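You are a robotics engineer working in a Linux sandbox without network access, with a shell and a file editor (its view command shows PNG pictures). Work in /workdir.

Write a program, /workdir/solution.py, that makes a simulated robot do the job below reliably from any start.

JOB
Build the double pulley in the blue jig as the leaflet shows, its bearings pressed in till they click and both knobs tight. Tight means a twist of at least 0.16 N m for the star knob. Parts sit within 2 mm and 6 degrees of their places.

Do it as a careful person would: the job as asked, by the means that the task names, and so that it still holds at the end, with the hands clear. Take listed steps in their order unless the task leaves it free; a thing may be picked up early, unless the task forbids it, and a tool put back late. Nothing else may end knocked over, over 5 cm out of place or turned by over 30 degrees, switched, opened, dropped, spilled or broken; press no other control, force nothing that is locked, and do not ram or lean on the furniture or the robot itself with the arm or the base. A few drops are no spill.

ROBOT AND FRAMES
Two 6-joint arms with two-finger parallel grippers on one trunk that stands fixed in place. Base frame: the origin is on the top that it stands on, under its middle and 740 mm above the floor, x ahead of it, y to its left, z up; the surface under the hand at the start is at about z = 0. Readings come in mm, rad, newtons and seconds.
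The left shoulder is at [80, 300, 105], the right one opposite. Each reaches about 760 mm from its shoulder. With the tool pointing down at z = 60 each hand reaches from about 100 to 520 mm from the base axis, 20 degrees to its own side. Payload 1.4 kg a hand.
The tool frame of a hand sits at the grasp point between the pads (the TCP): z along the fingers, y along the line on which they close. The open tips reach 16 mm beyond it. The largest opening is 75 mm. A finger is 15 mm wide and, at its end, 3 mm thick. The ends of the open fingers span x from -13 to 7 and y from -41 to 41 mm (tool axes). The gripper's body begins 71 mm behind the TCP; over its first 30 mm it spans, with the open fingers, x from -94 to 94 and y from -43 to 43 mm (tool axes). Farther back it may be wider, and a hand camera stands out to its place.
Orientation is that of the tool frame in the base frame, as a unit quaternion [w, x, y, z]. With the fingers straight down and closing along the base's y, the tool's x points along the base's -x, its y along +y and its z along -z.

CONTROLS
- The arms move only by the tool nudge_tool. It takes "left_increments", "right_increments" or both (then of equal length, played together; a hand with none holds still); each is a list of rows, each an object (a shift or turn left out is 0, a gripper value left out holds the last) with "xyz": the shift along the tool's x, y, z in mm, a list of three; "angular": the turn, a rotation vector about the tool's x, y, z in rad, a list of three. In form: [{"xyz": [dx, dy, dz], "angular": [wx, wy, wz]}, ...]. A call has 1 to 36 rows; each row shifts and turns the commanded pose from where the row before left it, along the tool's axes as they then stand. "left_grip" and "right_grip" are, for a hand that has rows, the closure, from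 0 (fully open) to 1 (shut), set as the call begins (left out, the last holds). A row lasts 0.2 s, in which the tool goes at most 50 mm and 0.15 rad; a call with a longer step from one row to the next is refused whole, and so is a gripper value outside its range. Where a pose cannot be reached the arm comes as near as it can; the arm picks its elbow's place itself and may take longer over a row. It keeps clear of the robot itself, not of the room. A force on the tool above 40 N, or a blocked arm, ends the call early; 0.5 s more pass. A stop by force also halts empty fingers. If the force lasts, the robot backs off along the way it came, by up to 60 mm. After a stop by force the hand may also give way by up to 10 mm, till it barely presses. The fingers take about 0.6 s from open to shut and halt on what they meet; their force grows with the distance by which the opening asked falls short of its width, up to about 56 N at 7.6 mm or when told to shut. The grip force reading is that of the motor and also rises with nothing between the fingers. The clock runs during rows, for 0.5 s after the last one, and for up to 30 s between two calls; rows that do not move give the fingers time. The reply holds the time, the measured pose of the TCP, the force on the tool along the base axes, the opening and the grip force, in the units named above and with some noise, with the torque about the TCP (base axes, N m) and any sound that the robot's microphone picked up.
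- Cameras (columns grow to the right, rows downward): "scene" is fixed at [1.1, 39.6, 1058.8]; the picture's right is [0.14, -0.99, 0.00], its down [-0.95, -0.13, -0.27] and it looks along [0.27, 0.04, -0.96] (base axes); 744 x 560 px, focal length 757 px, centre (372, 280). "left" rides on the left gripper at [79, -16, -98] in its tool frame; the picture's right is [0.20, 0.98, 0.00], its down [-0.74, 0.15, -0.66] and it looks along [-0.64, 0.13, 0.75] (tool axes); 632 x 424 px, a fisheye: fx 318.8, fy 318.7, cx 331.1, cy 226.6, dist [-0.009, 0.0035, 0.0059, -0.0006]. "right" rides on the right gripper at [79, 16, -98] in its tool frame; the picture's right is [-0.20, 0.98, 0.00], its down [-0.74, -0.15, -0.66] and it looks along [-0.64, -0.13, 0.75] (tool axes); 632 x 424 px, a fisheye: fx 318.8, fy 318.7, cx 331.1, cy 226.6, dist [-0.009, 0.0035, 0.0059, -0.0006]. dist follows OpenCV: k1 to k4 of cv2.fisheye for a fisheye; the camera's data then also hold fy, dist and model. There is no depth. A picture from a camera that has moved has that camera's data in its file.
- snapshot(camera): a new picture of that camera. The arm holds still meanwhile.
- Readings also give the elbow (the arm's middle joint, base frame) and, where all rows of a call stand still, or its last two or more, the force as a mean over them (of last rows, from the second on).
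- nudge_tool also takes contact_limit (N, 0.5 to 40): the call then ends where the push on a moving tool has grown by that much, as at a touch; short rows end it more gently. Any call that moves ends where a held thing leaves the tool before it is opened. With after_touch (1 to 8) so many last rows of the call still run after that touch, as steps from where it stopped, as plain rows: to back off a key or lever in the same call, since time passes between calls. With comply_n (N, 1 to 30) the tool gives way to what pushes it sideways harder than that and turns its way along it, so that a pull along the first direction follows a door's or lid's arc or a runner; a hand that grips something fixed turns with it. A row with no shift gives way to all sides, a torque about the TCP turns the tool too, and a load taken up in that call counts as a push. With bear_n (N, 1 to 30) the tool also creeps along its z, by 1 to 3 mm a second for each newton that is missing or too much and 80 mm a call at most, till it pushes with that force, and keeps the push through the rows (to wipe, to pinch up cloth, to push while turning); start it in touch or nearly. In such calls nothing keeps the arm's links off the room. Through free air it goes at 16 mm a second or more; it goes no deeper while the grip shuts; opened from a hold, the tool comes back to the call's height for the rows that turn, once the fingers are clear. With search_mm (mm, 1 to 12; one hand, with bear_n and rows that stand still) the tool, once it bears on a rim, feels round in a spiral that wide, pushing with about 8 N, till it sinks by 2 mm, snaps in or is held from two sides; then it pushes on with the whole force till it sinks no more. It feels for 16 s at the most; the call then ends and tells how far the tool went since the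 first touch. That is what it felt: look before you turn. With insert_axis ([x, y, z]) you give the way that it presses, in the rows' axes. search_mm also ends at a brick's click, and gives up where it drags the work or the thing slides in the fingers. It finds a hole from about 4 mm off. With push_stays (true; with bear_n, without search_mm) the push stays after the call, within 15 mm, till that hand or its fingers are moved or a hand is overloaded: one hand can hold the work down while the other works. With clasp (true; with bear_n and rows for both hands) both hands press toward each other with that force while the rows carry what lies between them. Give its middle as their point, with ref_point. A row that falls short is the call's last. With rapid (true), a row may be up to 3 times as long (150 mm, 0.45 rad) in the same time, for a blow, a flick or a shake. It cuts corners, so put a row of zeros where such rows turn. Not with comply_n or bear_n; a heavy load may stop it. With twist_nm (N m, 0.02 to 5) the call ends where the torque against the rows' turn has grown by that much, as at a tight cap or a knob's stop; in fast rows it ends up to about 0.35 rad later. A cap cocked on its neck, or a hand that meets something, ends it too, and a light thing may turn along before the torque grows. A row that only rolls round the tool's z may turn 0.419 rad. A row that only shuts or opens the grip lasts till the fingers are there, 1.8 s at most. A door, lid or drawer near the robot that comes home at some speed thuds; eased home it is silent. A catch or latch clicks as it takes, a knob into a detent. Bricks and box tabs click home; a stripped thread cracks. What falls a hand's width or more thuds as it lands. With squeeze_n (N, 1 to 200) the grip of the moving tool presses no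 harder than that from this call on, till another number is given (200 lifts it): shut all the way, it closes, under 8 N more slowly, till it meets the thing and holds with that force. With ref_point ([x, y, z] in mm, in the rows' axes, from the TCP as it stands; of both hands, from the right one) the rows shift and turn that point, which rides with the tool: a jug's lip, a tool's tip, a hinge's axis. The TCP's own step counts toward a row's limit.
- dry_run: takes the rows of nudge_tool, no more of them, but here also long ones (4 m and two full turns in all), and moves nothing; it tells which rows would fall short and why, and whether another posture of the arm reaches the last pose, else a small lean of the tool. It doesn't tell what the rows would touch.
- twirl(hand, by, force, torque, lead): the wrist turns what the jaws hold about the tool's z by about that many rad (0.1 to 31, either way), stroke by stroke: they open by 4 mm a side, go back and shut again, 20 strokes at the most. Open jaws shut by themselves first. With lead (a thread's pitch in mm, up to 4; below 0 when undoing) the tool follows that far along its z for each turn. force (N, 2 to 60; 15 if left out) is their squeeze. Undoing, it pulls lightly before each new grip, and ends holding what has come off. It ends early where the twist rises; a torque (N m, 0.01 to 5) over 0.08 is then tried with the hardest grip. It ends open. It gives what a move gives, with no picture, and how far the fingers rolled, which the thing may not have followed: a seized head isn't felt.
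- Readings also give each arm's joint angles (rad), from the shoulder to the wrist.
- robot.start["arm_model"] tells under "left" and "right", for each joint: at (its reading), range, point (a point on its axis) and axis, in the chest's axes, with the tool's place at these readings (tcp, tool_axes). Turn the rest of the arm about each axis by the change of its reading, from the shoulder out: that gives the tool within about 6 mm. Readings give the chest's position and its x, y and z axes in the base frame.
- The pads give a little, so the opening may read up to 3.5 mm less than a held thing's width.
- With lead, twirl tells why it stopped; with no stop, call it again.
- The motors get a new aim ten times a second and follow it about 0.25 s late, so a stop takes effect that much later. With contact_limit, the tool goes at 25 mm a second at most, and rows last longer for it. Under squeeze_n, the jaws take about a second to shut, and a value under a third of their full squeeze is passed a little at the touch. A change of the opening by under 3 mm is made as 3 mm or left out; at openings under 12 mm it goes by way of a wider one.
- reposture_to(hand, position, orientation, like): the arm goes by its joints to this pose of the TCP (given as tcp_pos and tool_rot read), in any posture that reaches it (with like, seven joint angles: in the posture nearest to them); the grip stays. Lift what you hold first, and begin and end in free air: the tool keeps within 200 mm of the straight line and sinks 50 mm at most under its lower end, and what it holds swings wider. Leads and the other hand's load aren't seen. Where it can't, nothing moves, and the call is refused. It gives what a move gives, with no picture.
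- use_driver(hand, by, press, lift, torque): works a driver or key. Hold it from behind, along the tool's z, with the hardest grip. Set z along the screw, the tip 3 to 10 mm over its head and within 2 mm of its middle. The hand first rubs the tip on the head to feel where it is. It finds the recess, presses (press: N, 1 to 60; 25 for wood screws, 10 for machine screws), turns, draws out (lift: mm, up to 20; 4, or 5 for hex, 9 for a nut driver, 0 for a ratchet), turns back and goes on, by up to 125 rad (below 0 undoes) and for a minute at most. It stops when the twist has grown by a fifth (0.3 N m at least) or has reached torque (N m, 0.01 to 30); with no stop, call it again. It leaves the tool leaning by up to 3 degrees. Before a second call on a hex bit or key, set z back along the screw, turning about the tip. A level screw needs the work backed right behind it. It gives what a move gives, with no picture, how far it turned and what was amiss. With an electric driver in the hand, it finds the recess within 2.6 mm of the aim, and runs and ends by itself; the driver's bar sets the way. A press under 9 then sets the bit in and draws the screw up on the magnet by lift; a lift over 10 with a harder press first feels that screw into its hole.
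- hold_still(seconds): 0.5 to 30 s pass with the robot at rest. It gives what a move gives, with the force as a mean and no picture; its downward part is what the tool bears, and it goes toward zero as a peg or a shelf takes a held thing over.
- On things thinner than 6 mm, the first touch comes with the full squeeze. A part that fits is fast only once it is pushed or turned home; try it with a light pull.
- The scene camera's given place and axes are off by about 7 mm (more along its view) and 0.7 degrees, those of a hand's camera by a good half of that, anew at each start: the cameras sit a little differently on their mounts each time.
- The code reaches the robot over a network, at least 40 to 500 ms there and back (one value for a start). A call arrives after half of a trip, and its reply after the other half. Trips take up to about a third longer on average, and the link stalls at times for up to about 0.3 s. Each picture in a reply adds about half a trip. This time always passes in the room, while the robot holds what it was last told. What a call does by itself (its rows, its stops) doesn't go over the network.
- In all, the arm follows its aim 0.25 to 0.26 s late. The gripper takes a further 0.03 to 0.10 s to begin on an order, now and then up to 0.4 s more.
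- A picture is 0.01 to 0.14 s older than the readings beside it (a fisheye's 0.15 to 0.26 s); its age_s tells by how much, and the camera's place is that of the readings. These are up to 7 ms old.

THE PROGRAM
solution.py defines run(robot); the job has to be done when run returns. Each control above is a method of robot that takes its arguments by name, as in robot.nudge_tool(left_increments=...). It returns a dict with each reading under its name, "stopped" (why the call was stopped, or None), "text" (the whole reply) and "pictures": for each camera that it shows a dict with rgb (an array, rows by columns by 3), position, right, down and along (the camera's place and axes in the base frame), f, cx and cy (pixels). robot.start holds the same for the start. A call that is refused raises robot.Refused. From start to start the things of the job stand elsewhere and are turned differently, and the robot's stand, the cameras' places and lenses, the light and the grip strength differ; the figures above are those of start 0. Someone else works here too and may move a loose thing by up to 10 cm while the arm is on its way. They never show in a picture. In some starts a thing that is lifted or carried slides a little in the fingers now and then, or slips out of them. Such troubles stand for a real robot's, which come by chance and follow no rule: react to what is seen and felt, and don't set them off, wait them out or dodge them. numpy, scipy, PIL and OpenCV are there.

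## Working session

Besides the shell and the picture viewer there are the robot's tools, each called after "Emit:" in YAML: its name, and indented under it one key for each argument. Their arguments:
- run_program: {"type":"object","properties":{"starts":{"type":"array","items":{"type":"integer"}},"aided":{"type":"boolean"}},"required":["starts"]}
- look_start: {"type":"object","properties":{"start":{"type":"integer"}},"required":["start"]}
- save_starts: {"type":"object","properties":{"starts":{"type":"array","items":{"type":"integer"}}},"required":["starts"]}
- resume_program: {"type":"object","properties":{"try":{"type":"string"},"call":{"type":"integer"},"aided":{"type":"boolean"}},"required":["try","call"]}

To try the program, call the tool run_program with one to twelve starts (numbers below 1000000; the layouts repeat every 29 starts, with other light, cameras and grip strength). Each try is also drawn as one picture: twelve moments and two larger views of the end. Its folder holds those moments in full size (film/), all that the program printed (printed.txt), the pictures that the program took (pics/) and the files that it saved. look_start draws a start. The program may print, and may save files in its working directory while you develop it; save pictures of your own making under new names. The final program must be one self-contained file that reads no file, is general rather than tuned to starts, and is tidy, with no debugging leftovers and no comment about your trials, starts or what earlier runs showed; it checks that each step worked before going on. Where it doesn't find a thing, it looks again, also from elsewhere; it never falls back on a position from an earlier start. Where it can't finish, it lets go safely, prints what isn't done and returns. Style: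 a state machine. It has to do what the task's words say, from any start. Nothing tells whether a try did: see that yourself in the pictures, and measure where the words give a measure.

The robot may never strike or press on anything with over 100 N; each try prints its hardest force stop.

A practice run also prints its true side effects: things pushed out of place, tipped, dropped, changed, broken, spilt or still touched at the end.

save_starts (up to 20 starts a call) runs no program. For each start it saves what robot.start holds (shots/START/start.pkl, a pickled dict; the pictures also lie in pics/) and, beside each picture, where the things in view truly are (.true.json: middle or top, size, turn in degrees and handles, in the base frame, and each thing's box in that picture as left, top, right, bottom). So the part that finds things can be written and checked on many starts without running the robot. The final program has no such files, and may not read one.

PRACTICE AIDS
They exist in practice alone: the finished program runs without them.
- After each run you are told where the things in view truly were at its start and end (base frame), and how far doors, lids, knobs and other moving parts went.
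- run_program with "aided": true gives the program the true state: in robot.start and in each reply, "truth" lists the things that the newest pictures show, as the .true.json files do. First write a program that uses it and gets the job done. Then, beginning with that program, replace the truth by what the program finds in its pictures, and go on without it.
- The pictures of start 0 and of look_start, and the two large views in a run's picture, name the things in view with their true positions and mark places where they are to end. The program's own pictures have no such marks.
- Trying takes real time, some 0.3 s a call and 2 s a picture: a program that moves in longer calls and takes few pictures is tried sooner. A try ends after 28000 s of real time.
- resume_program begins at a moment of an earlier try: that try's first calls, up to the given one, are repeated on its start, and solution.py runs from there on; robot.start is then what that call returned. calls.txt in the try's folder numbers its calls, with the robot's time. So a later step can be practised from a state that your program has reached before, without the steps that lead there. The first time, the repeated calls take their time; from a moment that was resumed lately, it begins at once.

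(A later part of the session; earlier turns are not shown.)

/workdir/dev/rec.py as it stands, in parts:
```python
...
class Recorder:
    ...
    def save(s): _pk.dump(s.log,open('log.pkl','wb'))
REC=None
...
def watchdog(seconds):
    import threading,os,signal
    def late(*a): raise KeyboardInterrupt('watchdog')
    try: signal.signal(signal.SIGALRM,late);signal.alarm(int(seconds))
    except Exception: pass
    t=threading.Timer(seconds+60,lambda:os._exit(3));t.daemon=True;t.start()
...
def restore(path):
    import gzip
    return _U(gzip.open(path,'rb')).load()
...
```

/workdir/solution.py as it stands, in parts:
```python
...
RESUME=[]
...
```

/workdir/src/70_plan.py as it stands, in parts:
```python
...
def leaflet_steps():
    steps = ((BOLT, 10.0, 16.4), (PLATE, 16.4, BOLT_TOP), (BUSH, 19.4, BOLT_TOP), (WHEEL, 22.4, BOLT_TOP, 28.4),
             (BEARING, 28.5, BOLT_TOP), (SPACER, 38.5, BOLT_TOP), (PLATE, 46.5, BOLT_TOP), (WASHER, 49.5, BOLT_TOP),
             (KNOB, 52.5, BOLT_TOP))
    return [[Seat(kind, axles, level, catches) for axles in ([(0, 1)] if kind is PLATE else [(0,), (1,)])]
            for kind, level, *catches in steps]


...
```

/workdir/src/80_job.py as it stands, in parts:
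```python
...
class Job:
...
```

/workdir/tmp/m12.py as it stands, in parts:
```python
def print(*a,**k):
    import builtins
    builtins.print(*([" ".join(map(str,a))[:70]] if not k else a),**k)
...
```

```bash
cd /workdir && cat src/60_survey.py src/70_plan.py
```

```text
# ----------------------------------------------------------------------------
# The workplace: both arms, their ways through the room, and looking round.
# ----------------------------------------------------------------------------

TRAVEL_HEIGHT = 88.0


class Workplace:
    def __init__(self, robot):
        self.robot, self.room = robot, Room(Picture(robot.start['pictures']['scene']))
        self.arms = [Arm(robot, side) for side in SIDES]
        self.parked = set()
        self.clear_views = {}

    def other(self, arm):
        return self.arms[1 - self.arms.index(arm)]

    @staticmethod
    def points(arm):
        """Points on a hand and on what it holds."""
        points = hand_points(arm.opening)
        return points if arm.load is None else np.vstack([points, apply(arm.load.pose, arm.load.kind.underside())])

    def crowding(self, arm, hands, heights, opening=None):
        """For poses of a hand, as it is or empty with this opening: 0 if they are well clear, over 6 if they would touch."""
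        points, opening = (self.points(arm), arm.opening) if opening is None else (hand_points(opening), opening)
        gap = body_gap(arm.side, arm.model.joints(hands), opening)
        return self.room.crowding(heights, hands, points) + 7 * ramp(-gap, -3, 6) + 1.8 * ramp(-gap, -24, -3)

    @staticmethod
    def passable(arm, hands):
        """Poses on the way up or down, leaning as the joints need it and shifted as the robot's own body needs it."""
        hands = arm.within_reach(hands)
        shifts = np.vstack([ring(radius, 0.0, 12) for radius in (0, 8, 16, 30, 45, 65)])[11:]
        choices = shifted(hands[..., None, :, :], shifts)
        joints, height = arm.model.joints(choices), apply(hands, TIP_POINT[None])[..., 2]
        cost = (np.maximum(20 - body_gap(arm.side, joints, arm.opening), 0) + 0.2 * norm(shifts)
                + 100 * (joint_room(joints) < 0.03) + 100 * (norm(shifts) > np.maximum(height - 30, 0)))
        return shifted(hands, shifts[cost.argmin(-1)])

    def fly(self, arm, target, opening=None):
        """Takes a hand to a high pose by the clearest of several ways."""
        self.parked.discard(arm.side)
        start, end = arm.joints, arm.model.joints(target)
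        if joint_room(end) < -0.02:
            raise Setback('out of the %s arm\'s reach' % arm.side)
        near = arm.model.joints(arm.tucked(0.0))
        raised = arm.model.joints(arm.within_reach(shifted(arm.model.hand((start + end) / 2), 45 * UP)))
        drawn_in = [np.concatenate([joints[:1], near[1:5], joints[5:]]) for joints in (start, end, (start + end) / 2)]
        ways = [[end], [raised, end], [drawn_in[2], end], [drawn_in[0], drawn_in[1], end]]
        heights, points, other, costs = self.room.heights(), self.points(arm), self.other(arm), []
        for rank, way in enumerate(ways):
            corners = np.vstack([start] + way)
            joints = np.vstack([np.linspace(a, b, 24) for a, b in zip(corners, corners[1:])])
            hands = arm.model.hand(joints)
            lowest = apply(hands, points)[..., 2].min(-1)
            dip = max(0.0, min(lowest[0], lowest[-1], 70.0) - 6 - lowest.min())
            reachable = joint_room(np.array(way)).min() > -0.02
            crowding = self.crowding(arm, hands, heights, opening) + arm.model.nearness(joints, other.model.balls(other.joints))
            costs.append(crowding.max() + 0.05 * dip + 0.08 * rank if reachable else np.inf)
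        note('fly', arm.side, np.array(costs))
        arm.glide(ways[int(np.argmin(costs))], opening)

    def above(self, arm, hand, overhang=0.0):
        """The pose at travelling height over a pose of the hand."""
        tips = apply(hand, TIP_POINT[None])[..., 0, 2]
        return self.passable(arm, shifted(hand, np.maximum(TRAVEL_HEIGHT + overhang - tips, 0)[..., None] * UP))

    def rise(self, arm):
        """Lifts a hand straight up to travelling height, leaning only where it must."""
        hand = arm.hand
        lowest = apply(hand, self.points(arm))[:, 2].min()
        if lowest < TRAVEL_HEIGHT - 12:
            lifts = np.linspace(0, TRAVEL_HEIGHT - 5 - lowest, 8)[1:]
            arm.glide(arm.model.joints(self.passable(arm, shifted(hand, lifts[:, None] * UP))))

    def rests(self, arm, heights):
        """Poses in which a hand can wait, and what each costs."""
        swing, roll, radius = mesh(np.arange(0.0, 1.7, 0.15), (0.0, 0.7), (190, 215, 330, 420))
        hands = arm.within_reach(arm.tucked(swing, roll, radius))
        return hands, self.crowding(arm, hands, heights) + 0.3 * np.abs(swing - 0.3) + 0.1 * roll + np.abs(radius - 215) / 700

    def park(self, arm, busy=None):
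        """Rests a hand clear of the room, and of the joint angles at which the other arm will be busy."""
        other = self.other(arm)

        def nearness(joints):
            return other.model.nearness(other.joints if busy is None else busy, arm.model.balls(joints)).max()

        if arm.side in self.parked and nearness(arm.joints) == 0:
            return
        hands, costs = self.rests(arm, self.room.heights())
        costs += [2 * nearness(joints) for joints in arm.model.joints(hands)]
        if arm.side not in self.parked or 2 * nearness(arm.joints) > costs.min():
            self.rise(arm)
            self.fly(arm, hands[costs.argmin()])
            self.parked.add(arm.side)

    def go_over(self, arm, target, opening=None):
        """Gets the other hand out of the way and takes this one up and over to a high pose."""
        self.rise(arm)
        ends = arm.model.joints(shifted(target, -np.linspace(0, TRAVEL_HEIGHT, 3)[:, None] * UP))
        busy = np.vstack([np.linspace(arm.joints, ends[0], 6), ends, arm.joints])
        self.park(self.other(arm), busy[np.isfinite(busy).all(1)])
        self.fly(arm, target, opening)

    def hindrance(self, arm, hands, heights):
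        """For poses of a hand: how near the other arm is at the least, wherever it waits."""
        other, joints = self.other(arm), arm.model.joints(hands)
        rests, costs = self.rests(other, heights)
        rests = rests[costs < costs.min() + 1]
        farthest = {(rests[:, :2, 3] @ (ahead, aside * SIDES[other.side])).argmax() for ahead, aside in ((1, 0.1), (0, 1), (-1, 0.1))}
        return np.min([arm.model.nearness(joints, other.model.balls(other.model.joints(rests[k]))) for k in farthest], 0)

    def shows(self, arm, hands, points):
        """For poses of the open hand, which points its camera would show."""
        picture, view = self.clear_views[arm.side]
        local = apply(inverse(hands @ arm.model.mount), points)
        return picture.sample(view, picture.project_local(local)) > 0.9

    def free(self, arm, hands):
        """Those of the poses that the open hand reaches with room to spare."""
        hands, heights = hands[arm.room(hands) > 0.06], self.room.heights()
        return hands[self.crowding(arm, hands, heights, FULL_OPENING) + self.hindrance(arm, hands, heights) < 0.09]

    def sight_jig(self, arm, picture, known):
        """Learns the arm's errors from the jig, if the picture shows all its sides."""
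        fit = fit_jig(picture, self.room.jig, 8, 0.04, (20, 12, 7, 4)) if known else None
        if fit is None or fit.sides.min() < 6 or fit.sides.sum() < 55:
            fit = find_jig(picture)
        if fit is not None:
            if self.room.jig is None:
                yaw = wrap(yaw_of(fit.pose), np.pi)
                self.room.jig = flat_pose(*fit.pose[:2, 3], yaw)
            corners = np.roll(JIG_CORNERS, 2 * (fit.pose[:2, 0] @ self.room.jig[:2, 0] < 0), 0)
            arm.model.learn(picture, apply(self.room.jig, JIG_CORNERS), apply(fit.local, corners))

    def first_look(self, arm):
        """Looks round from near the shoulder, till the fingers and the jig are found."""
        pictures = []
        for count, (swing, roll) in enumerate(((0.1, 0), (-0.5, 0), (-0.95, -0.2), (-0.75, -0.8), (-0.2, -0.5),
                                               (-1.2, 0.3), (-0.7, 0.5), (-1.1, -0.7)), 1):
            self.go_over(arm, arm.within_reach(arm.tucked(swing, roll)), FULL_OPENING)
            pictures.append(arm.look())
            if count == 3:
                arm.find_fingers(pictures)
                view = arm.place_picture(pictures[0]).open_view()
                self.clear_views[arm.side] = pictures[0], cv2.erode(view, np.ones((21, 21)), borderValue=0)
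            for picture in pictures if count == 3 else pictures[3:][-1:]:
                self.sight_jig(arm, arm.place_picture(picture), False)
            if len(arm.model.sights) >= 2 or (arm.model.sights and count >= 5):
                return [arm.place_picture(picture) for picture in pictures]
        raise Setback('the %s hand does not see the jig' % arm.side)

    def learn_arm(self, arm):
        """Looks at the jig in postures as unlike as possible."""
        yaw, pitch, height, back, aside = mesh(np.arange(-2.6, 2.7, 0.2), (-0.15, 0.05, 0.25, 0.45), (100, 130, 160),
                                               (-40, -10, 20, 50, 90, 140), (-40, 0, 40))
        offsets = np.stack([-back - 170 * np.tan(pitch), aside, height], -1)
        hands = self.free(arm, pose(self.room.jig[:3, 3] + (spin(2, yaw) @ offsets[..., None])[..., 0], tool_rot(yaw, pitch)))
        rim = np.vstack([np.linspace(a, b, 6) for a, b in zip(JIG_CORNERS, np.roll(JIG_CORNERS, 1, 0))])
        shown = self.shows(arm, hands, apply(self.room.jig, rim)).reshape(-1, 4, 6).sum(-1)
        hands = hands[(shown.min(1) >= 3) & (shown.sum(1) >= 20)]

        def traits(joints):
            return np.concatenate([joints * [2, 2, 2, 2, 3, 1], gravity_torques(arm.side, joints)[..., 3:5] * 1.5], -1)

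        choices, taken, pictures = traits(arm.model.joints(hands)), [sight[0] for sight in arm.model.sights], []
        picks = []
        for _ in range(min(6, len(hands))):
            picks.append(norm(choices[:, None] - traits(np.array(taken))).min(1).argmax())
            taken.append(arm.model.joints(hands[picks[-1]]))
        for pick in sorted(picks, key=lambda pick: choices[pick, 5] * SIDES[arm.side]):
            self.go_over(arm, arm.within_reach(hands[pick]))
            pictures.append(arm.look())
            self.sight_jig(arm, pictures[-1], True)
        note('learnt', arm.side, len(hands), arm.model.misfit, np.degrees(arm.model.terms[:12]), arm.model.terms[12:18])
        if len(arm.model.sights) < 4:
            raise Setback('the %s hand saw too little of the jig' % arm.side)
        return pictures

    def survey(self):
        """Finds the jig and the leaflet, learns both arms' errors, and notes the parts seen on the way."""
        seen = []
        for arm in self.arms:
            pictures = self.first_look(arm)
            for picture in pictures:
                plan = self.room.add_ground(picture)
            self.room.find_leaflet(plan)
            seen += [(arm, picture) for picture in pictures + self.learn_arm(arm)]
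            self.room.shoulders[arm.side] = shoulder(arm.side)[:2] + arm.model.terms[12:14]
        self.room.forget_ground()
        for arm, picture in seen:
            plan = self.room.add_ground(arm.place_picture(picture))
        self.room.find_leaflet(plan)
        note('jig', self.room.jig[:2, 3], yaw_of(self.room.jig), 'leaflet', self.room.leaflet[:2, 3], yaw_of(self.room.leaflet))
        for _, picture in seen:
            self.room.add_parts(picture)

    def search(self, kinds):
        """Takes one more picture: where parts of these kinds may be, or where the table is least searched."""
        room, best = self.room, (0.0, None, None)
        cells = np.dstack([room.cells, 10 + 0 * room.seen])[::5, ::5].reshape(-1, 3)
        reach = np.min([norm(cells[:, :2] - place) for place in room.shoulders.values()], 0)
        worth = (0.25 ** room.searched * (room.seen < 0.5) + 0.25 ** room.searched * (room.seen >= 0.5)
                 * cv2.dilate(room.bare / (room.seen + 0.01), np.ones((9, 9))))[::5, ::5].ravel()
        worth *= (reach > 90) * ramp(-reach, -850, -450) * (cells[:, 0] > 0) * ~room.on_leaflet(cells)
        hints = room.hints(Picture(self.robot.snapshot(camera='scene')['pictures']['scene']), kinds)
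        worth *= 1 + 20 * np.any([norm(cells[:, :2] - hint) < 40 for hint in hints], 0)
        cells, worth = cells[worth > 1e-4 * worth.max()], worth[worth > 1e-4 * worth.max()]
        for arm in self.arms:
            swing, roll, radius = mesh(np.arange(-1.6, 1.3, 0.2), np.arange(-1.8, 1.9, 0.6), (190, 250, 310, 370, 430, 500, 560))
            hands = self.free(arm, arm.within_reach(arm.tucked(swing, roll, radius)))
            hands = hands[hands[:, 1, 3] * SIDES[arm.side] > -60]
            eyes = (hands @ arm.model.mount)[:, None, :3, 3]
            close = norm(cells[:, :2] - eyes[..., :2]) < np.minimum(250, 1.15 * eyes[..., 2])
            gains = (self.shows(arm, hands, cells) * close) @ worth * (0.6 if arm.side in self.parked else 1.0)
            if len(gains) and gains.max() > best[0]:
                best = gains.max(), arm, hands[gains.argmax()]
        _, arm, hand = best
        if arm is None:
            raise Setback('nowhere left to look')
        self.go_over(arm, hand, FULL_OPENING)
        picture = arm.look()
        room.add_ground(picture)
        room.drop_ghosts(picture)
        room.add_parts(picture)


# ----------------------------------------------------------------------------
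# The leaflet's steps, and which hand takes what in which grip.
# ----------------------------------------------------------------------------

BOLT_TOP, WHEEL_TOP = 61.0, 38.4
YAWS = np.radians(np.arange(0, 360, 6))
PITCHES = np.array([-0.7, -0.6, -0.45, -0.3, -0.15, 0.0, 0.1, 0.2, 0.3, 0.4, 0.5, 0.6, 0.7, 0.8])
TIPPINGS = np.arange(-1.3, 1.31, 0.04)
STROKE = np.radians(216)


def turned(yaws):
    return pose(rot=spin(2, yaws))


class Seat:
    """A part's place in the jig: its axles, its underside's level, and the levels at which it can catch on the way."""

    def __init__(self, kind, axles, level, catches):
        self.kind, self.axles, self.level, self.catches = kind, axles, level, catches
        self.turns = YAWS[::{BOLT: 10, PLATE: 60}.get(kind, 1)]
        self.name = kind.name + {(0,): ' on the left', (1,): ' on the right'}.get(axles, '')

    def pose(self, level):
        """In the jig's frame; the plates lie across both axles, their round ends to the right."""
        return flat_pose(*AXLES[list(self.axles), :2].mean(0), -np.pi / 2 * (self.kind is PLATE), level)


def leaflet_steps():
    steps = ((BOLT, 10.0, 16.4), (PLATE, 16.4, BOLT_TOP), (BUSH, 19.4, BOLT_TOP), (WHEEL, 22.4, BOLT_TOP, 28.4),
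             (BEARING, 28.5, BOLT_TOP), (SPACER, 38.5, BOLT_TOP), (PLATE, 46.5, BOLT_TOP), (WASHER, 49.5, BOLT_TOP),
             (KNOB, 52.5, BOLT_TOP))
    return [[Seat(kind, axles, level, catches) for axles in ([(0, 1)] if kind is PLATE else [(0,), (1,)])]
            for kind, level, *catches in steps]


class Move:
    """A hand's grip on a loose part, for a seat; with relay, the part first goes to a better place on the table."""

    def __init__(self, cost, arm, thing, grip, seat, relay):
        self.cost, self.arm, self.thing, self.grip, self.seat, self.relay = cost, arm, thing, grip, seat, relay


class Planner(Workplace):
    WORTH_TIPPING = 5.0
    DRAG_OPENING = 10.0

    def __init__(self, robot):
        super().__init__(robot)
        self.failed_grips = []

    def strain(self, arm, hands, lift, heights, opening):
        """The cost of coming straight down by lift to these poses of a hand."""
        shape, hands = hands.shape[:-2], hands.reshape(-1, 4, 4)
        room = np.minimum(arm.room(hands), arm.room(shifted(hands, lift * UP)))
        cost = np.where(room > 0.04, 0.6 * ramp(-room, -0.2, -0.04), np.inf)
        able = np.isfinite(cost)
        ends = np.array([hands[able], shifted(hands[able], lift * UP)])
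        cost[able] += (self.crowding(arm, ends, heights, opening) + self.hindrance(arm, ends, heights)).max(0)
        return cost.reshape(shape)

    @staticmethod
    def grips(kind):
        """All grips on a kind of part by pitch and yaw, and what each costs of itself."""
        pitch, yaw = np.meshgrid(PITCHES, YAWS, indexing='ij')
        fits = np.round(np.degrees(yaw)) % kind.grip_turn == 0
        cost = 5 * pitch ** 2 + 0.3 * (pitch < 0) + np.where(fits, 0, np.inf)
        return kind.grip(yaw, pitch), cost

    def pick_costs(self, arm, thing, grips):
        """The cost of taking a part up in these grips; those like one that has failed there cost more."""
        hands, kind = thing.pose @ grips, thing.kind
        cost = self.strain(arm, hands, 30 + max(kind.tip_level, 0), self.room.heights(thing), kind.gape)
        for side, failed in self.failed_grips:
            if side == arm.side:
                cost += 1.5 * ramp(-turn_between(hands, failed), -0.8, 0) * (norm(hands[..., :3, 3] - failed[:3, 3]) < 25)
        return cost

    def seat_strain(self, arm, seat, grips):
        """The cost of putting a part on in these grips, turned as its seat is."""
        lift = seat.catches[0] - seat.level + (36 if seat.kind is BOLT else 10)
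        return self.strain(arm, self.room.jig @ seat.pose(seat.level) @ grips, lift,
                           self.room.heights(open_axles=seat.axles), seat.kind.width + 10)

    def seat_costs(self, arm, seat, grips):
        """For grips by pitch and yaw, the cost of putting the part on with its best turn."""
        cost = self.seat_strain(arm, seat, grips)
        cost[PITCHES < (-0.35 if seat.kind is PLATE else 0)] = np.inf
        if seat.kind is KNOB:
            upright = (PITCHES == 0) & (np.isfinite(cost).sum(1) * YAWS[1] >= STROKE / 1.5)
            cost = np.where(upright[:, None], cost + 3 * ramp(-np.isfinite(cost).sum(1, keepdims=True) * YAWS[1], -STROKE, 0), np.inf)
        return np.min([np.roll(cost, shift, 1) for shift in range(0, len(YAWS), len(YAWS) // len(seat.turns))], 0)

    @staticmethod
    def tipping(kind, held):
        """For a tipped part at these poses in the hand, by the hand's pitch: how low the hand can go, and the cost of letting go."""
        hands, points = pose(rot=tool_rot(0.0, TIPPINGS)), hand_points(kind.width + 12)
        parts = hands @ held[..., None, :, :]
        touch = -apply(parts, kind.underside())[..., 2].min(-1)
        height = np.maximum(touch, (np.where(points[:, 2] < -60, 10, 1) - apply(hands, points)[..., 2]).max(-1))
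        tilt = np.arccos(np.clip((parts @ kind.lie)[..., 2, 2], -1, 1))
        return height, 20 * np.maximum(tilt - kind.rights_within, 0) + tilt + (height - touch) / (2 + 20 * kind.rights_within)

    def onward_costs(self, arm, kind, seat):
        """For all grips on a part, the cost of what follows: putting it on, or tipping it upright."""
        if kind.tilt:
            cost = self.tipping(kind, inverse(self.grips(kind)[0]))[1].min(-1)
            return np.where(cost < self.WORTH_TIPPING, cost, np.inf)
        return self.seat_costs(arm, seat, self.grips(kind)[0])

    def best_move(self, seats):
        """The cheapest way to fill one of the seats, bearing in mind the other; a fallen part goes first. None if there is none."""
        things, best = self.room.surest(seats[0].kind), {}
        onward = {(arm, kind, seat): self.onward_costs(arm, kind, seat)
                  for arm in self.arms for kind in {thing.kind for thing in things} for seat in seats}
        for thing in things:
            grips, own = self.grips(thing.kind)
            detour = (12 if thing.kind.tilt else 2.5) + 4 * thing.relays
            for arm in self.arms:
                picking = own + self.pick_costs(arm, thing, grips)
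                for seat in seats:
                    for relay, cost in ((False, picking + onward[arm, thing.kind, seat]), (True, picking + detour)):
                        if cost.min() < best.get((thing, seat), Move(np.inf, *[None] * 5)).cost:
                            best[thing, seat] = Move(cost.min(), arm, thing, grips.reshape(-1, 4, 4)[cost.argmin()], seat, relay)

        def in_all(move):
            rest = [other.cost for other in best.values() if other.thing is not move.thing and other.seat is not move.seat]
            return 1.01 * move.cost + min(rest, default=0.0) - 20 * (move.thing.kind not in KINDS)

        return min(best.values(), key=in_all, default=None)

    def hemmed_in(self, move):
        """Whether a fallen part lies against, or under, other things so that it cannot be gripped and lifted."""
        thing = move.thing
        if thing.kind in KINDS or thing.pose[2, 3] > 12:
            return False
        leans = thing.kind.tip_level < 0 and abs((thing.pose @ move.grip)[2, 1]) > 0.12
        return leans or max(self.pick_costs(move.arm, thing, move.grip), self.room.overhang(thing)) > 4.5

    def freeing_shift(self, thing, heights):
        """The shift over the table after which a part can best be gripped."""
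        kind, shifts = thing.kind, np.vstack([ring(length, 0.0, 16) for length in (25, 50, 80)])
        parts = shifted(flat_pose(*thing.pose[:2, 3], yaw_of(thing.pose)), shifts * np.linspace(0.25, 1, 4)[:, None, None])
        rubs = self.room.crowding(heights, parts[..., None, :, :] @ pose(kind.underside()), np.zeros((1, 3)))
        grips, own = (table[np.isin(PITCHES, (0, 0.4)), ::6] for table in self.grips(kind))
        picks = [own + self.strain(arm, parts[-1, :, None, None] @ grips, 30, heights, kind.gape) for arm in self.arms]
        new_rubs = np.maximum(rubs - np.minimum.accumulate(rubs), 0).max((0, 2))
        return shifts[(np.min(picks, (0, 2, 3)) + new_rubs + rubs[-1].max(-1) / 2 + rubs.mean((0, 2)) + norm(shifts) / 50).argmin()]

    def way_out(self, thing):
        """For a part that is hemmed in: a hand, its pose with the fingertips on top of the part, and a shift that frees it."""
        heights, kind = self.room.heights(thing), thing.kind
        shift = self.freeing_shift(thing, heights)
        yaw, pitch = mesh(YAWS[::3], (0.0, 0.3, 0.6))
        rot = tool_rot(yaw, pitch)
        hands = pose(apply(thing.pose, kind.height * UP) - TIP * rot[..., 2], rot)
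        costs = np.array([self.strain(arm, np.array([hands, shifted(hands, shift)]), 25, heights, self.DRAG_OPENING).max(0) + pitch
                          + 0.05 * turn_between(hands, arm.hand) + 0.3 * (arm.side in self.parked) for arm in self.arms])
        if not np.isfinite(costs.min()):
            raise Setback('no hand reaches the ' + kind.name)
        index, choice = np.unravel_index(costs.argmin(), costs.shape)
        note('way out', shift, costs.min(), pitch[choice])
        return self.arms[index], hands[choice], shift

    def spots(self, kind, heights, near):
        """Poses on the bare table, by place and turn, and what each place costs."""
        clear = self.room.bare_cells() & ~heights.any(0)
        space = cv2.distanceTransform(clear.astype(np.uint8), cv2.DIST_L2, 5)[::5, ::5].ravel() * Room.CELL - kind.radius
        cells = self.room.cells[::5, ::5].reshape(-1, 2)
        cost = np.where(space > 0, norm(cells - near[:2]) / 400 + 1.5 * ramp(-space, -45, 0), np.inf)
        chosen = np.argsort(cost)[:160]
        return pose(np.column_stack([cells[chosen], 0 * chosen]))[:, None] @ turned(YAWS[::4]), cost[chosen, None]

    def free_spot(self, arm, seat):
        """The pose on the table for the held part from which it will best get on."""
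        kind, heights, onward = arm.load.kind, self.room.heights(), np.inf
        spots, cost = self.spots(kind, heights, (self.room.jig @ seat.pose(0))[:3, 3])
        grips, own = self.grips(kind)
        for other in self.arms:
            costs = own + self.onward_costs(other, kind, seat)
            for column in (0, len(YAWS) // 2):
                row = costs[:, column].argmin()
                onward = np.minimum(onward, costs[row, column] + self.strain(other, spots @ grips[row, column], 25, heights, kind.gape))
        if kind.grip_turn < 180:
            onward = np.sort(onward, 1)[:, 4:5]
        cost = cost + np.minimum(onward, 12) + self.strain(arm, spots @ inverse(arm.load.pose), 25, heights, kind.gape)
        if not np.isfinite(cost.min()):
            raise Setback('no free place for the ' + kind.name)
        note('spot', cost.min(), spots.reshape(-1, 4, 4)[cost.argmin(), :2, 3])
        return spots.reshape(-1, 4, 4)[cost.argmin()]

    def tipping_pose(self, arm):
        """The pose of the hand at which the tipped part that it holds is best let go."""
        kind, heights = arm.load.kind, self.room.heights()
        height, own = self.tipping(kind, arm.load.pose)
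        chosen = np.argsort(own)[:2]
        spots, cost = self.spots(kind, heights, (self.room.jig[:3, 3] + shoulder(arm.side)) / 2)
        hands = spots[:, :, None] @ pose(height[chosen, None] * UP, tool_rot(0.0, TIPPINGS[chosen]))
        cost = cost[..., None] + own[chosen] + self.strain(arm, hands, 30, heights, kind.gape)
        if not np.isfinite(cost.min()):
            raise Setback('no free place for the ' + kind.name)
        note('tip', cost.min(), TIPPINGS[chosen], own[chosen], hands.reshape(-1, 4, 4)[cost.argmin(), :3, 3])
        return hands.reshape(-1, 4, 4)[cost.argmin()]
```

```bash
cd /workdir && cat src/50_room.py; cat build.py final.py dev/rec.py; cat tmp/n.sh; ls runs | tail -30
```

```text
# ----------------------------------------------------------------------------
# The room: what lies where, and how near a hand would come to it.
# ----------------------------------------------------------------------------

LEAFLET_HALF, LEAFLET_SLOPE, LEAFLET_LENGTH = 210.0, np.radians(60), 297.0


def hand_points(opening):
    """Points on the lower side of the fingers, the gripper, its camera and the wrist."""
    profile = ((-94, -101), (-94, -71), (-70, -71), (-45, -71), (-15, -71), (20, -71), (60, -78), (94, -84), (94, -110))
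    body = [(x, y, z) for x, z in profile for y in (-43, -21, 0, 21, 43)] + [(0, -70, -90), (0, 70, -90)]
    wrist = np.vstack([ring(*size) for size in ((46, -120, 13), (50, -140, 13), (55, -160, 9), (100, -240, 12))]) - [44, 0, 0]
    return np.vstack([finger_points(opening), body, wrist])


class Thing:
    """A part that lies loose, or seems to."""

    def __init__(self, kind, where):
        self.kind, self.pose = kind, where
        self.belief = self.quality = 0.0
        self.relays = 0

    @property
    def middle(self):
        return apply(self.pose, self.kind.core()).mean(0)[:2]


class Room:
    """A map of the table in the base frame, built up from the hands' pictures."""

    CELL, LOW, HIGH = 4.0, np.array([-160.0, -800.0]), np.array([880.0, 800.0])
    SCATTER = 170.0
    MARGINS = ((-8, 8.0), (-4, 4.0), (2, 6.0), (7, 1.0), (14, 0.3), (24, 0.1), (8, 1.5))

    def __init__(self, overview):
        self.cells = Plan.grid(self.LOW, self.HIGH, self.CELL)
        self.overview = Plan(overview, self.LOW, self.HIGH, self.CELL).layer('table wood', 0, 0) > 0.6
        self.forget_ground()
        self.jig = self.leaflet = None
        self.things = []
        self.built = []
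        self.wanted = dict.fromkeys(KINDS, 2)
        self.fallen = {}
        self.shoulders = {side: shoulder(side)[:2] for side in SIDES}

    def forget_ground(self):
        self.flat, self.bare, self.wood, self.white, self.seen, self.searched = np.zeros((6,) + self.cells.shape[:2], np.float32)

    def add_ground(self, picture):
        plan, eye = Plan(picture, self.LOW, self.HIGH, self.CELL), picture.pose[:3, 3]
        near = norm(self.cells - eye[:2]) < 2.2 * eye[2]
        seen = near * plan.level(0)[1]
        self.seen += seen
        self.bare += seen * plan.layer('table', 0, 0)
        self.wood += seen * plan.layer('wood', 0, 0)
        self.white += seen * plan.layer('white', 3, 0)
        self.flat = np.maximum(self.flat, near * plan.layer(GROUND, 0, 0))
        return plan

    def find_leaflet(self, plan):
        """Places the leaflet where white begins behind bare table, beyond the jig."""
        bare, white = ((layer + 0.1) / (self.seen + 0.3) for layer in (self.bare, self.white))
        local = apply(inverse(self.jig), np.dstack([self.cells, 0 * self.seen]))
        behind, best = (np.abs(local[..., 0] - 200) < 100) & (np.abs(local[..., 1]) < 120), (0.0, None)
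        for yaw in yaw_of(self.jig) + np.radians(np.arange(-15, 16, 1.5)):
            def strip(layer, near, far, inner, outer):
                def shape(x, y):
                    ahead, aside = x * np.cos(yaw) + y * np.sin(yaw), np.abs(y * np.cos(yaw) - x * np.sin(yaw))
                    return (ahead > near) & (ahead < far) & (aside >= inner) & (aside < outer)
                return plan.mean(layer, outer + 20, shape)
            score = (strip(white, 2, 16, 0, LEAFLET_HALF) * strip(bare, -16, -2, 0, LEAFLET_HALF) * behind
                     * (1 - 0.3 * strip(white, 2, 16, LEAFLET_HALF + 5, LEAFLET_HALF + 40)))
            if score.max() > best[0]:
                best = score.max(), flat_pose(*self.cells[np.unravel_index(score.argmax(), score.shape)], yaw)
        self.leaflet = best[1]

    def on_leaflet(self, place, margin=0.0):
        local = apply(inverse(self.leaflet), place)
        return (local[..., 0] > -margin) & (np.abs(local[..., 1]) < LEAFLET_HALF + margin)

    def in_jig(self, place, margin=0.0):
        return (np.abs(apply(inverse(self.jig), place)[..., :2]) < JIG_HALF + margin).all(-1)

    def sightings(self, picture, middle, reach):
        """The wanted parts that a picture shows; round where one has fallen, it may lie in any posture."""
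        found = [entry for entry in find_parts(picture, self.wanted, middle, reach) if not self.in_jig(entry[2].pose[:3, 3])]
        for part, (place, scatter) in self.fallen.items():
            found = [entry for entry in found if entry[0] is not part or np.abs(entry[2].pose[:2, 3] - place[:2]).max() > scatter]
            found += [(kind, score, fit) for kind, score, fit in find_parts(picture, POSTURES[part], place, scatter)
                      if not self.is_look_alike(kind, fit.pose, picture.pose[:3, 3])]
        return found

    def is_look_alike(self, kind, where, eye):
        """Whether what seems to be a fallen part is something that has been there before."""
        core = apply(where, kind.core())
        loose = [thing for part in self.wanted for thing in self.surest(part) if part is not kind.part or (thing.kind is BOLT and kind.tilt)]
        if any(in_line(eye, core, apply(thing.pose, thing.kind.core()), 12) for thing in self.built + loose
               if thing.kind.part is not PLATE or kind.part is PLATE):
            return True
        return kind.tilt != 0 and (self.flat[norm(self.cells - core.mean(0)[:2]) < 8] - 0.6).sum() <= 0

    def add_parts(self, picture, middle=None, reach=280):
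        """Notes the loose parts that a picture shows."""
        eye = picture.pose[:3, 3]
        middle = picture.on_level(picture.centre * [1, 0.5], 0) if middle is None else middle
        for kind, score, fit in self.sightings(picture, middle, reach):
            place, distance = fit.pose[:3, 3], norm(fit.local[:3, 3])
            if distance > 400 or self.on_leaflet(place, 0 if kind in KINDS else 8):
                continue
            new = Thing(kind, fit.pose)
            thing = next((thing for thing in self.things if thing.kind.part is kind.part and norm(thing.middle - new.middle) < 15), new)
            if thing is new:
                self.things.append(thing)
            quality = fit.merit * min(1.0, score / 0.6) * min(1.0, 260 / distance) ** 2
            thing.belief += quality if kind in KINDS else 2 * quality
            if kind not in KINDS: note('fallen', kind.name, kind.tilt, place, fit.pose[2, 2], fit.share, fit.merit, quality, truths(kind.name, near=place))
            if quality > thing.quality:
                thing.kind, thing.quality = kind, quality
                thing.pose = flat_pose(*place[:2], yaw_of(fit.pose), kind.rests_at) if kind in KINDS else fit.pose
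        inside = cv2.erode(picture.open_view(), np.ones((31, 31)), borderValue=0)
        pixels = picture.project(np.dstack([self.cells, 10 + 0 * self.seen]))
        self.searched += picture.sample(inside, pixels) * (norm(self.cells - eye[:2]) < min(250, 1.15 * eye[2]))

    def lift(self, thing):
        """A loose part has been taken up."""
        self.things.remove(thing)
        self.flat[norm(self.cells - thing.pose[:2, 3]) < thing.kind.radius + 6] = 1

    def lay(self, thing, spot):
        """A part has been laid on the bare table."""
        if thing.kind.rests_at:
            self.fallen.setdefault(thing.kind, (spot[:3, 3], self.SCATTER))
            thing.kind = POSTURES[thing.kind][0]
        thing.pose, thing.quality, thing.belief, thing.relays = spot, 0.3, 3.0, thing.relays + 1
        self.things.append(thing)

    def build(self, kind, where):
        """A part has been put in its seat."""
        self.built.append(Thing(kind, where))
        self.things = [thing for thing in self.things if thing.kind.part is not kind or norm(thing.middle - where[:2, 3]) > 15]
        self.wanted[kind] -= 1
        if not self.wanted[kind]:
            del self.wanted[kind]
            self.fallen.pop(kind, None)
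            self.things = [thing for thing in self.things if thing.kind.part is not kind]

    def unbuild(self, kind, place):
        """A part has left its seat."""
        self.built = [thing for thing in self.built if thing.kind is not kind or norm(thing.pose[:3, 3] - place) > 1]
        self.wanted[kind] = self.wanted.get(kind, 0) + 1

    def hints(self, overview, kinds):
        """The places at which the fixed camera seems to show parts of these kinds that are not known yet."""
        plan = Plan(overview, self.LOW, self.HIGH, 2.0)
        postures = [posture for kind in kinds for posture in (POSTURES[kind] if kind in self.fallen else (kind,))]
        return [guess[:2, 3] for kind in postures for _, guess in kind.guesses(plan, 6)
                if all(norm(thing.pose[:2, 3] - guess[:2, 3]) > 25 for thing in self.things if thing.belief > 0.45)]

    def drop_ghosts(self, picture):
        """Forgets the loose parts in whose places a picture shows bare table."""
        table, view = Colours(picture.rgb(0.8))['table'].astype(np.float32), picture.open_view()
        for thing in [thing for thing in self.things if not thing.kind.tilt]:
            pixels = picture.project(apply(thing.pose, thing.kind.part.underside() * 0.7 + min(thing.kind.height, 6) * UP))
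            if (norm(thing.pose[:3, 3] - picture.pose[:3, 3]) < 330 and picture.sample(view, pixels).min() > 0.9
                    and picture.sample(table, pixels).mean() > 0.6):
                note('ghost', thing.kind.name, thing.pose[:2, 3])
                self.things.remove(thing)

    def unsearch(self, place):
        """Counts the table as less searched, the more so the nearer to a place."""
        self.searched = np.minimum(self.searched, 3 * ramp(norm(self.cells - place[:2]), 50, 300) - 2)

    def loose(self, kind):
        """The parts of a kind that are believed in, the surest first."""
        sure = [thing for thing in self.things if thing.kind.part is kind and thing.belief > 0.45 and not any(
            other.belief > thing.belief and norm(other.middle - thing.middle) < 18 for other in self.things)]
        return sorted(sure, key=lambda thing: -thing.belief)

    def surest(self, kind):
        return self.loose(kind)[:self.wanted[kind]]

    def bare_cells(self):
        return (self.bare > 0.6 * self.seen) & (self.seen > 0.5)

    def table_top(self):
        """The cells between those where the table or a wooden bench has been seen; walls may stand beyond them."""
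        tops = self.overview | ((self.bare + self.wood > 0.6 * self.seen) & (self.seen > 0.5))
        bare = cv2.morphologyEx(tops.astype(np.uint8), cv2.MORPH_OPEN, np.ones((9, 9)))
        bare[norm(self.cells - [200, 0]) < 200] = 1
        rim = cv2.convexHull(cv2.findNonZero(bare))
        return cv2.fillConvexPoly(0 * bare, cv2.convexHull(np.vstack([rim, rim * [1, 0]]).astype(np.int32)), 1) > 0

    def widened(self, layer, margin):
        size = 2 * round(abs(margin) / self.CELL) + 1
        return (cv2.dilate if margin > 0 else cv2.erode)(layer, cv2.getStructuringElement(cv2.MORPH_ELLIPSE, (size, size)))

    def heights(self, without=None, open_axles=()):
        """Maps of how high things stand, widened by each of the margins; the last is of unknown clutter."""
        points = np.dstack([self.cells, 0 * self.seen])
        known, heights = np.zeros((2,) + self.seen.shape, np.float32)

        def stand(where, height):
            heights[where] = np.maximum(heights[where], height[where] if np.ndim(height) else height)

        axles = apply(self.jig, AXLES[list(open_axles)]) if open_axles else np.zeros((0, 3))
        built = [thing for thing in self.built if np.all(norm(axles[:, :2] - thing.pose[:2, 3]) > 45)]
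        for thing in built + [thing for kind in self.wanted for thing in self.loose(kind)]:
            local = apply(inverse(thing.pose), points)
            gap = norm(local[..., :2]) - thing.kind.radius
            if thing.kind.part is PLATE:
                gap = (np.abs(local[..., :2]) - [68, 28]).max(-1)
            known[gap < 14] = 1
            if thing is not without:
                stand(gap < 0, thing.pose[2, 3] + thing.kind.height)
        strange = (self.flat < 0.5) & (self.seen > 0.5) & (known == 0)
        if self.jig is not None:
            strange &= ~self.in_jig(points, 10)
            stand(self.in_jig(points), JIG_TOP - 2)
            for collar in () if open_axles else apply(self.jig, AXLES):
                stand(norm(points - collar) < 16, COLLAR_TOP)
        if self.leaflet is not None:
            ahead = apply(inverse(self.leaflet), points)[..., 0]
            strange &= ~self.on_leaflet(points, 16)
            stand(self.on_leaflet(points, 6), np.minimum((ahead + 6) * np.tan(LEAFLET_SLOPE), LEAFLET_LENGTH))
        stand(self.widened(np.uint8(self.table_top()), -12) == 0, 900)
        post = np.mean(list(self.shoulders.values()), 0) - [60, 0]
        strange &= norm(self.cells - post) > 60
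        stand(norm(self.cells - post) < 42, 70)
        stand(norm(self.cells - post) < 22, 900)
        for place in self.shoulders.values():
            strange &= (np.abs(self.cells - place) > [52, 118]).any(-1)
            stand(norm(self.cells - place) < 40, 130)
        clutter = np.float32(82) * cv2.morphologyEx(strange.astype(np.uint8), cv2.MORPH_OPEN, np.ones((7, 7)))
        layers = [heights] * (len(self.MARGINS) - 1) + [clutter]
        return np.array([self.widened(layer, margin) for layer, (margin, _) in zip(layers, self.MARGINS)])

    def covered(self, place):
        """Whether a loose part may hide a place."""
        return any(norm(thing.middle - place[:2]) < thing.kind.radius + 10 for kind in self.wanted for thing in self.surest(kind))

    def overhang(self, thing):
        """For a loose part: over 6 if something stands over it that it would take along when lifted."""
        return self.crowding(self.heights(thing), shifted(thing.pose, (15 - thing.pose[2, 3]) * UP), thing.kind.underside())

    def crowding(self, heights, hands, points):
        """For poses of a hand with points on it: 0 if they are well clear, over 6 if they would touch."""
        points = apply(hands, points)
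        index = np.clip(np.round((points[..., :2] - self.LOW) / self.CELL), 0, np.array(self.seen.shape) - 1).astype(int)
        under = heights[:, index[..., 0], index[..., 1]]
        return sum(cost * ((layer > 0) & (points[..., 2] < layer + margin / 2)).any(-1)
                   for layer, (margin, cost) in zip(under, self.MARGINS))


import glob,sys,re
src=''.join(open(f).read() for f in sorted(glob.glob('/workdir/src/*.py')))
main=open(sys.argv[1]).read()
out=src+open('/workdir/dev/rec.py').read()+'\n'+(f'RESUME={sys.argv[2:]!r}\n')+main
open('/workdir/solution.py','w').write(out);compile(out,'solution.py','exec')
"""Builds the tidy solution.py from src/, without the development calls."""
import ast,glob,sys
text='\n\n\n'.join(open(f).read().strip('\n') for f in sorted(glob.glob('/workdir/src/*.py')))+'\n'
DEV={'note','tag','checkpoint','align_note'}
def dev(n): return isinstance(n,ast.Expr) and isinstance(n.value,ast.Call) and getattr(n.value.func,'id','') in DEV
drop=set()
for n in ast.walk(ast.parse(text)):
    if dev(n) or (isinstance(n,ast.If) and not n.orelse and all(map(dev,n.body))): drop|=set(range(n.lineno,n.end_lineno+1))
lines=[l for i,l in enumerate(text.split('\n'),1) if i not in drop and not l.endswith('# dev')]
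out='\n'.join(lines)
tree=ast.parse(out);open('/workdir/solution.py','w').write(out)
import builtins,collections
names=collections.Counter(n.id for n in ast.walk(tree) if isinstance(n,ast.Name) and isinstance(n.ctx,ast.Load))
attrs=collections.Counter(n.attr for n in ast.walk(tree) if isinstance(n,ast.Attribute) and isinstance(n.ctx,ast.Load))
stored={n.id for n in ast.walk(tree) if isinstance(n,ast.Name) and isinstance(n.ctx,ast.Store)}|{n.name for n in ast.walk(tree) if isinstance(n,(ast.FunctionDef,ast.ClassDef))}
args={n.arg for n in ast.walk(tree) if isinstance(n,ast.arg)}|{(n.asname or n.name) for n in ast.walk(tree) if isinstance(n,ast.alias)}|{n.name for n in ast.walk(tree) if isinstance(n,ast.ExceptHandler)}
print('lines',len(lines),'longest',max(map(len,lines)),'undefined',[n for n in names if n not in stored|args and not hasattr(builtins,n)])
print('unused',[n for n in stored|{n.attr for n in ast.walk(tree) if isinstance(n,ast.Attribute)} if not names[n] and not attrs[n] and not n.startswith(('_','is_'))])
for f in ast.walk(tree):
    if isinstance(f,ast.FunctionDef):
        loads={n.id for n in ast.walk(f) if isinstance(n,ast.Name) and isinstance(n.ctx,ast.Load)}
        un={n.id for n in ast.walk(f) if isinstance(n,ast.Name) and isinstance(n.ctx,ast.Store)}-loads-{'_'}
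        if un: print('unused local',f.name,un)
# development only: records every call
import pickle as _pk, time as _tm, traceback as _tb, os as _os
class Recorder:
    def __init__(s,robot,n=0):
        s._r=robot;s.Refused=robot.Refused;s.start=robot.start;s.log=[];s.notes=open('notes.txt','w');s.n=n;s.truth=None;s.t0=_tm.time();s.t=0
        s._add('start',{},robot.start)
    def __reduce__(s): return (int,())
    def _add(s,name,kw,r):
        r2={k:v for k,v in r.items() if k!='pictures'};r2['pictures']={}
        for c,p in r['pictures'].items():
            r2['pictures'][c]={k:v for k,v in p.items() if k!='rgb'};r2['pictures'][c]['png']=cv2.imencode('.jpg',p['rgb'],[cv2.IMWRITE_JPEG_QUALITY,97,cv2.IMWRITE_JPEG_SAMPLING_FACTOR,cv2.IMWRITE_JPEG_SAMPLING_FACTOR_444])[1]
        s.t=r.get('t',s.t)
        if r.get('truth'): s.truth=r['truth']
        s.log.append(dict(n=s.n,name=name,kw=kw,reply=r2,tags={}))
    def tag(s,**kw): s.log[-1]['tags'].update(kw)
    def note(s,*a):
        with np.printoptions(precision=2,suppress=True,linewidth=200): print(f'[{s.n} {s.t:.0f}s {_tm.time()-s.t0:.0f}]',*[round(float(x),2) if isinstance(x,(float,np.floating)) else x for x in a],file=s.notes,flush=True)
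    def __getattr__(s,name):
        f=getattr(s._r,name)
        def call(**kw):
            s.n+=1
            try: r=f(**kw)
            except s.Refused as e: s.note('REFUSED',name,e);raise
            s._add(name,kw,r)
            extra=[l for l in r['text'].split('\n') if not l.startswith(('t:','left_','right_','chest','taken')) and 'joints allow' not in l and 'stops so far' not in l]
            if extra: s.note('  robot:',name,' | '.join(extra).split('; the commanded')[0].replace('the force on the tool changed by as much as was asked','contact'))
            return r
        return call
    def save(s): _pk.dump(s.log,open('log.pkl','wb'))
REC=None
def note(*a):
    if REC: REC.note(*a)
def tag(**kw):
    if REC: REC.tag(**kw)
def watchdog(seconds):
    import threading,os,signal
    def late(*a): raise KeyboardInterrupt('watchdog')
    try: signal.signal(signal.SIGALRM,late);signal.alarm(int(seconds))
    except Exception: pass
    t=threading.Timer(seconds+60,lambda:os._exit(3));t.daemon=True;t.start()
class _P(_pk.Pickler):
    def persistent_id(s,o):
        if isinstance(o,Kind): return 'kind:'+o.name if o in KINDS else 'posture:%s,%d'%(o.name,POSTURES[o.part].index(o))
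        if isinstance(o,type) and globals().get(o.__name__) is o: return 'class:'+o.__name__
        if o is REC: return 'robot:'
class _U(_pk.Unpickler):
    def persistent_load(s,i):
        k,n=i.split(':')
        if k=='posture': return POSTURES[{x.name:x for x in KINDS}[n[:-2]]][int(n[-1])]
        return {x.name:x for x in KINDS}[n] if k=='kind' else globals()[n] if k=='class' else REC
def checkpoint(job,label):
    import gzip
    if REC and job.looks<6:
        with gzip.open(f'ck_{REC.n}.pkl','wb',1) as f: _P(f).dump(job)
        note('CHECKPOINT',label)
def restore(path):
    import gzip
    return _U(gzip.open(path,'rb')).load()
def truths(*names,near=None):
    T=[t for t in ((REC.truth or []) if REC else []) if t['name'] in names]
    if near is not None: T=sorted(T,key=lambda t:norm(np.subtract(t['centre'],near)))[:1]
    return ' '.join('<%d,%d z%d-%d y%d t%d>'%(*t['centre'][:2],*t['foot_top_z'],t['yaw'],t['tilt']) for t in T)
def align_note(arm,seat,jig,level,known):
    if not (REC and REC.truth): return
    at=(jig@seat.pose(level))[:3,3]
    P=sorted([t for t in REC.truth if t['name']==seat.kind.name],key=lambda t:norm(np.subtract(t['centre'],at)*[1,1,3]))
    B=sorted([t for t in REC.truth if t['name']==BOLT.name],key=lambda t:norm(np.subtract(t['centre'],at)[:2]))[:len(seat.axles)]
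    if P and len(B)==len(seat.axles) and seat.kind is not BOLT:
        d=np.subtract(P[0]['centre'],np.mean([b['centre'] for b in B],0))-known;h=arm.hand[:3,:2]*[[1],[1],[0]]
        note('ALIGN',seat.kind.name.split()[-1],*(d@(h/norm(h.T))),np.mean(P[0]['foot_top_z'])-seat.kind.height/2-level-known[2],float(np.arccos(-arm.hand[2,2])))
#!/bin/bash
# n.sh run from to [pattern]
awk -v a=$2 -v b=$3 '{n=substr($1,2)+0; if(n>=a&&n<=b) print}' /workdir/runs/$1/notes.txt | grep -v -E '\] (>>|CHECKPOINT|fly)|nudge_tool stops so far|snapshot stops so far' | grep -E "${4:-.}" | sed -E 's/^\[([0-9]+) [0-9]+s [0-9]+\]/\1/; s/ +/ /g; s/\[ /[/g; s/(\.[0-9])[0-9]/\1/g' | cut -c1-${W:-150}
027_start147
027_start156
027_start88
027_start90
027_start95
028_start124
028_start132
028_start143
028_start174
028_start175
028_start177
028_start178
028_start180
029_start174
030_start174
031_start124
032_start175
032_start177
032_start178
032_start180
032_start181
032_start182
032_start183
032_start184
033_start175
033_start177
033_start178
033_start181
033_start183
033_start184
```

```bash
cd /workdir && cat > tmp/m11.py <<'E'
def run(robot):
    global REC
    watchdog(3000);robot=REC=Recorder(robot,int(RESUME[1]) if RESUME else 0)
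    try:
        job=restore(f'/workdir/runs/{RESUME[0]}/ck_{RESUME[1]}.pkl')
        job.__dict__.setdefault('drags',0)
        if not hasattr(job,'filled'):
            key=lambda s:(s.kind.name,s.axles,s.level)
            old={key(s) for ss in job.steps for s in ss}
            job.steps=leaflet_steps();job.filled=[s for ss in job.steps for s in ss if key(s) not in old];job.hidden=False
        job.MOST_SETBACKS=job.setbacks+5;job.MOST_ATTEMPTS=job.attempts+15
        left=[int(RESUME[2])];old_=Job.seated
        def seated(self):
            s=old_(self);left[0]-=1
            return s if left[0] else None
        Job.seated=seated
        job.run(getattr(job,RESUME[3]) if RESUME[3:] else job.choose)
    except BaseException: print(_tb.format_exc()[-600:],flush=True)
    robot.save()
E
for r in 175 184 183; do echo == $r; ls runs/033_start$r | grep ck_ | tr '\n' ' '; echo; W=130 tmp/n.sh 033_start$r 105 150 'INJECT|DROP|SETBACK|DO |SEATED' | head -8; done; echo == 181; ls runs/033_start181 | grep ck_ | tr '\n' ' '; echo == 178;  ls runs/033_start178 | grep ck_ | tr '\n' ' '
```

```text
== 175
ck_121.pkl ck_124.pkl ck_142.pkl ck_145.pkl ck_147.pkl ck_164.pkl ck_188.pkl ck_190.pkl ck_213.pkl ck_232.pkl ck_303.pkl ck_306.pkl ck_309.pkl ck_46.pkl ck_72.pkl ck_97.pkl 
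111 INJECT side plate [334.1 25.5 86.9]
114 SETBACK the side plate slipped out of the left hand 
114 DROP side plate [334.6 25.9 87.9] <387,-16 z0-16 y-91 t12> <390,330 z16-19 y-68 t0>
117 SEATED? side plate 0.0 [0. 0. -0.] <387,-16 z0-16 y-91 t12>
119 SEATED? side plate 0.0 [0. -0. -0.] <387,-16 z0-16 y-91 t12>
121 SEATED? side plate 0.0 [0. 0. -0.] <387,-16 z0-16 y-91 t12>
124 DO side plate right 2.3 False [383.7 -21.7 ] 0.0 pitch 0.3
139 SETBACK the side plate slipped out of the right hand 
== 184
ck_112.pkl ck_135.pkl ck_138.pkl ck_155.pkl ck_158.pkl ck_210.pkl ck_213.pkl ck_215.pkl ck_234.pkl ck_237.pkl ck_63.pkl ck_87.pkl 
112 SEATED? axle bolt on the right 0.8 [-0.0 -0.7 -0.5] <328,-15 z10-61 y150 t0>
112 DO side plate left 0.2 False [377.1 409.4] 0.0 pitch 0.0
125 INJECT side plate [332.7 12.6 90.4]
128 SETBACK the side plate slipped out of the left hand 
128 DROP side plate [333.3 12.0 91.3] <294,376 z16-19 y-60 t0> <270,54 z0-16 y-91 t13>
131 SEATED? side plate 0.0 [-0.0 0. 7.8] <270,54 z0-16 y-91 t13>
133 SEATED? side plate 0.0 [-0.0 -0. 7.8] <270,54 z0-16 y-91 t13>
135 SEATED? side plate 0.0 [-0. -0. -0.] <270,54 z0-16 y-91 t13>
== 183
ck_120.pkl ck_123.pkl ck_126.pkl ck_150.pkl ck_187.pkl ck_219.pkl ck_253.pkl ck_290.pkl ck_347.pkl ck_372.pkl ck_375.pkl ck_38.pkl ck_420.pkl ck_469.pkl ck_505.pkl ck_508.pkl ck_537.pkl ck_566.pkl ck_594.pkl ck_619.pkl ck_622.pkl ck_652.pkl ck_66.pkl ck_675.pkl ck_678.pkl ck_681.pkl ck_711.pkl ck_757.pkl ck_760.pkl ck_764.pkl ck_767.pkl ck_805.pkl ck_808.pkl ck_812.pkl ck_827.pkl ck_830.pkl ck_833.pkl ck_897.pkl ck_900.pkl ck_931.pkl ck_933.pkl ck_936.pkl ck_94.pkl ck_957.pkl ck_960.pkl ck_980.pkl ck_983.pkl 
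109 INJECT side plate [301.6 -71.1 86.8]
112 SETBACK the side plate slipped out of the left hand 
112 DROP side plate [302.0 -72.3 88.7] <177,199 z16-19 y-68 t0> <277,-53 z-2-23 y-115 t12>
115 SEATED? side plate 0.0 [-0.0 0.0 -0.5] <277,-53 z-2-23 y-115 t12>
118 SEATED? side plate 0.0 [-0.1 0.0 5.0] <277,-53 z-2-23 y-115 t12>
120 SEATED? side plate 0.0 [0. 0. 7.0] <277,-53 z-2-23 y-115 t12>
123 DO side plate left 2.9 True [273.1 -59.1 ] 0.0 pitch 0.0
126 DO side plate left 2.9 True [274.4 -58.6] 0.0 pitch 0.0
== 181
ck_108.pkl ck_140.pkl ck_172.pkl ck_204.pkl ck_227.pkl ck_230.pkl ck_265.pkl ck_299.pkl ck_323.pkl ck_326.pkl ck_328.pkl ck_370.pkl ck_396.pkl ck_398.pkl ck_401.pkl ck_404.pkl ck_407.pkl ck_410.pkl ck_413.pkl ck_416.pkl ck_419.pkl ck_422.pkl ck_425.pkl ck_428.pkl ck_432.pkl ck_451.pkl ck_454.pkl ck_458.pkl ck_462.pkl ck_465.pkl ck_468.pkl ck_58.pkl ck_82.pkl == 178
ck_126.pkl ck_157.pkl ck_188.pkl ck_228.pkl ck_231.pkl ck_238.pkl ck_240.pkl ck_275.pkl ck_299.pkl ck_302.pkl ck_325.pkl ck_341.pkl ck_345.pkl ck_378.pkl ck_423.pkl ck_43.pkl ck_468.pkl ck_502.pkl ck_505.pkl ck_508.pkl ck_511.pkl ck_541.pkl ck_544.pkl ck_547.pkl ck_550.pkl ck_553.pkl ck_557.pkl ck_69.pkl ck_94.pkl 
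```

```bash
cd /workdir && python3 build.py tmp/m11.py 033_start175 121 3 inspect
```

```text
(no output)
```

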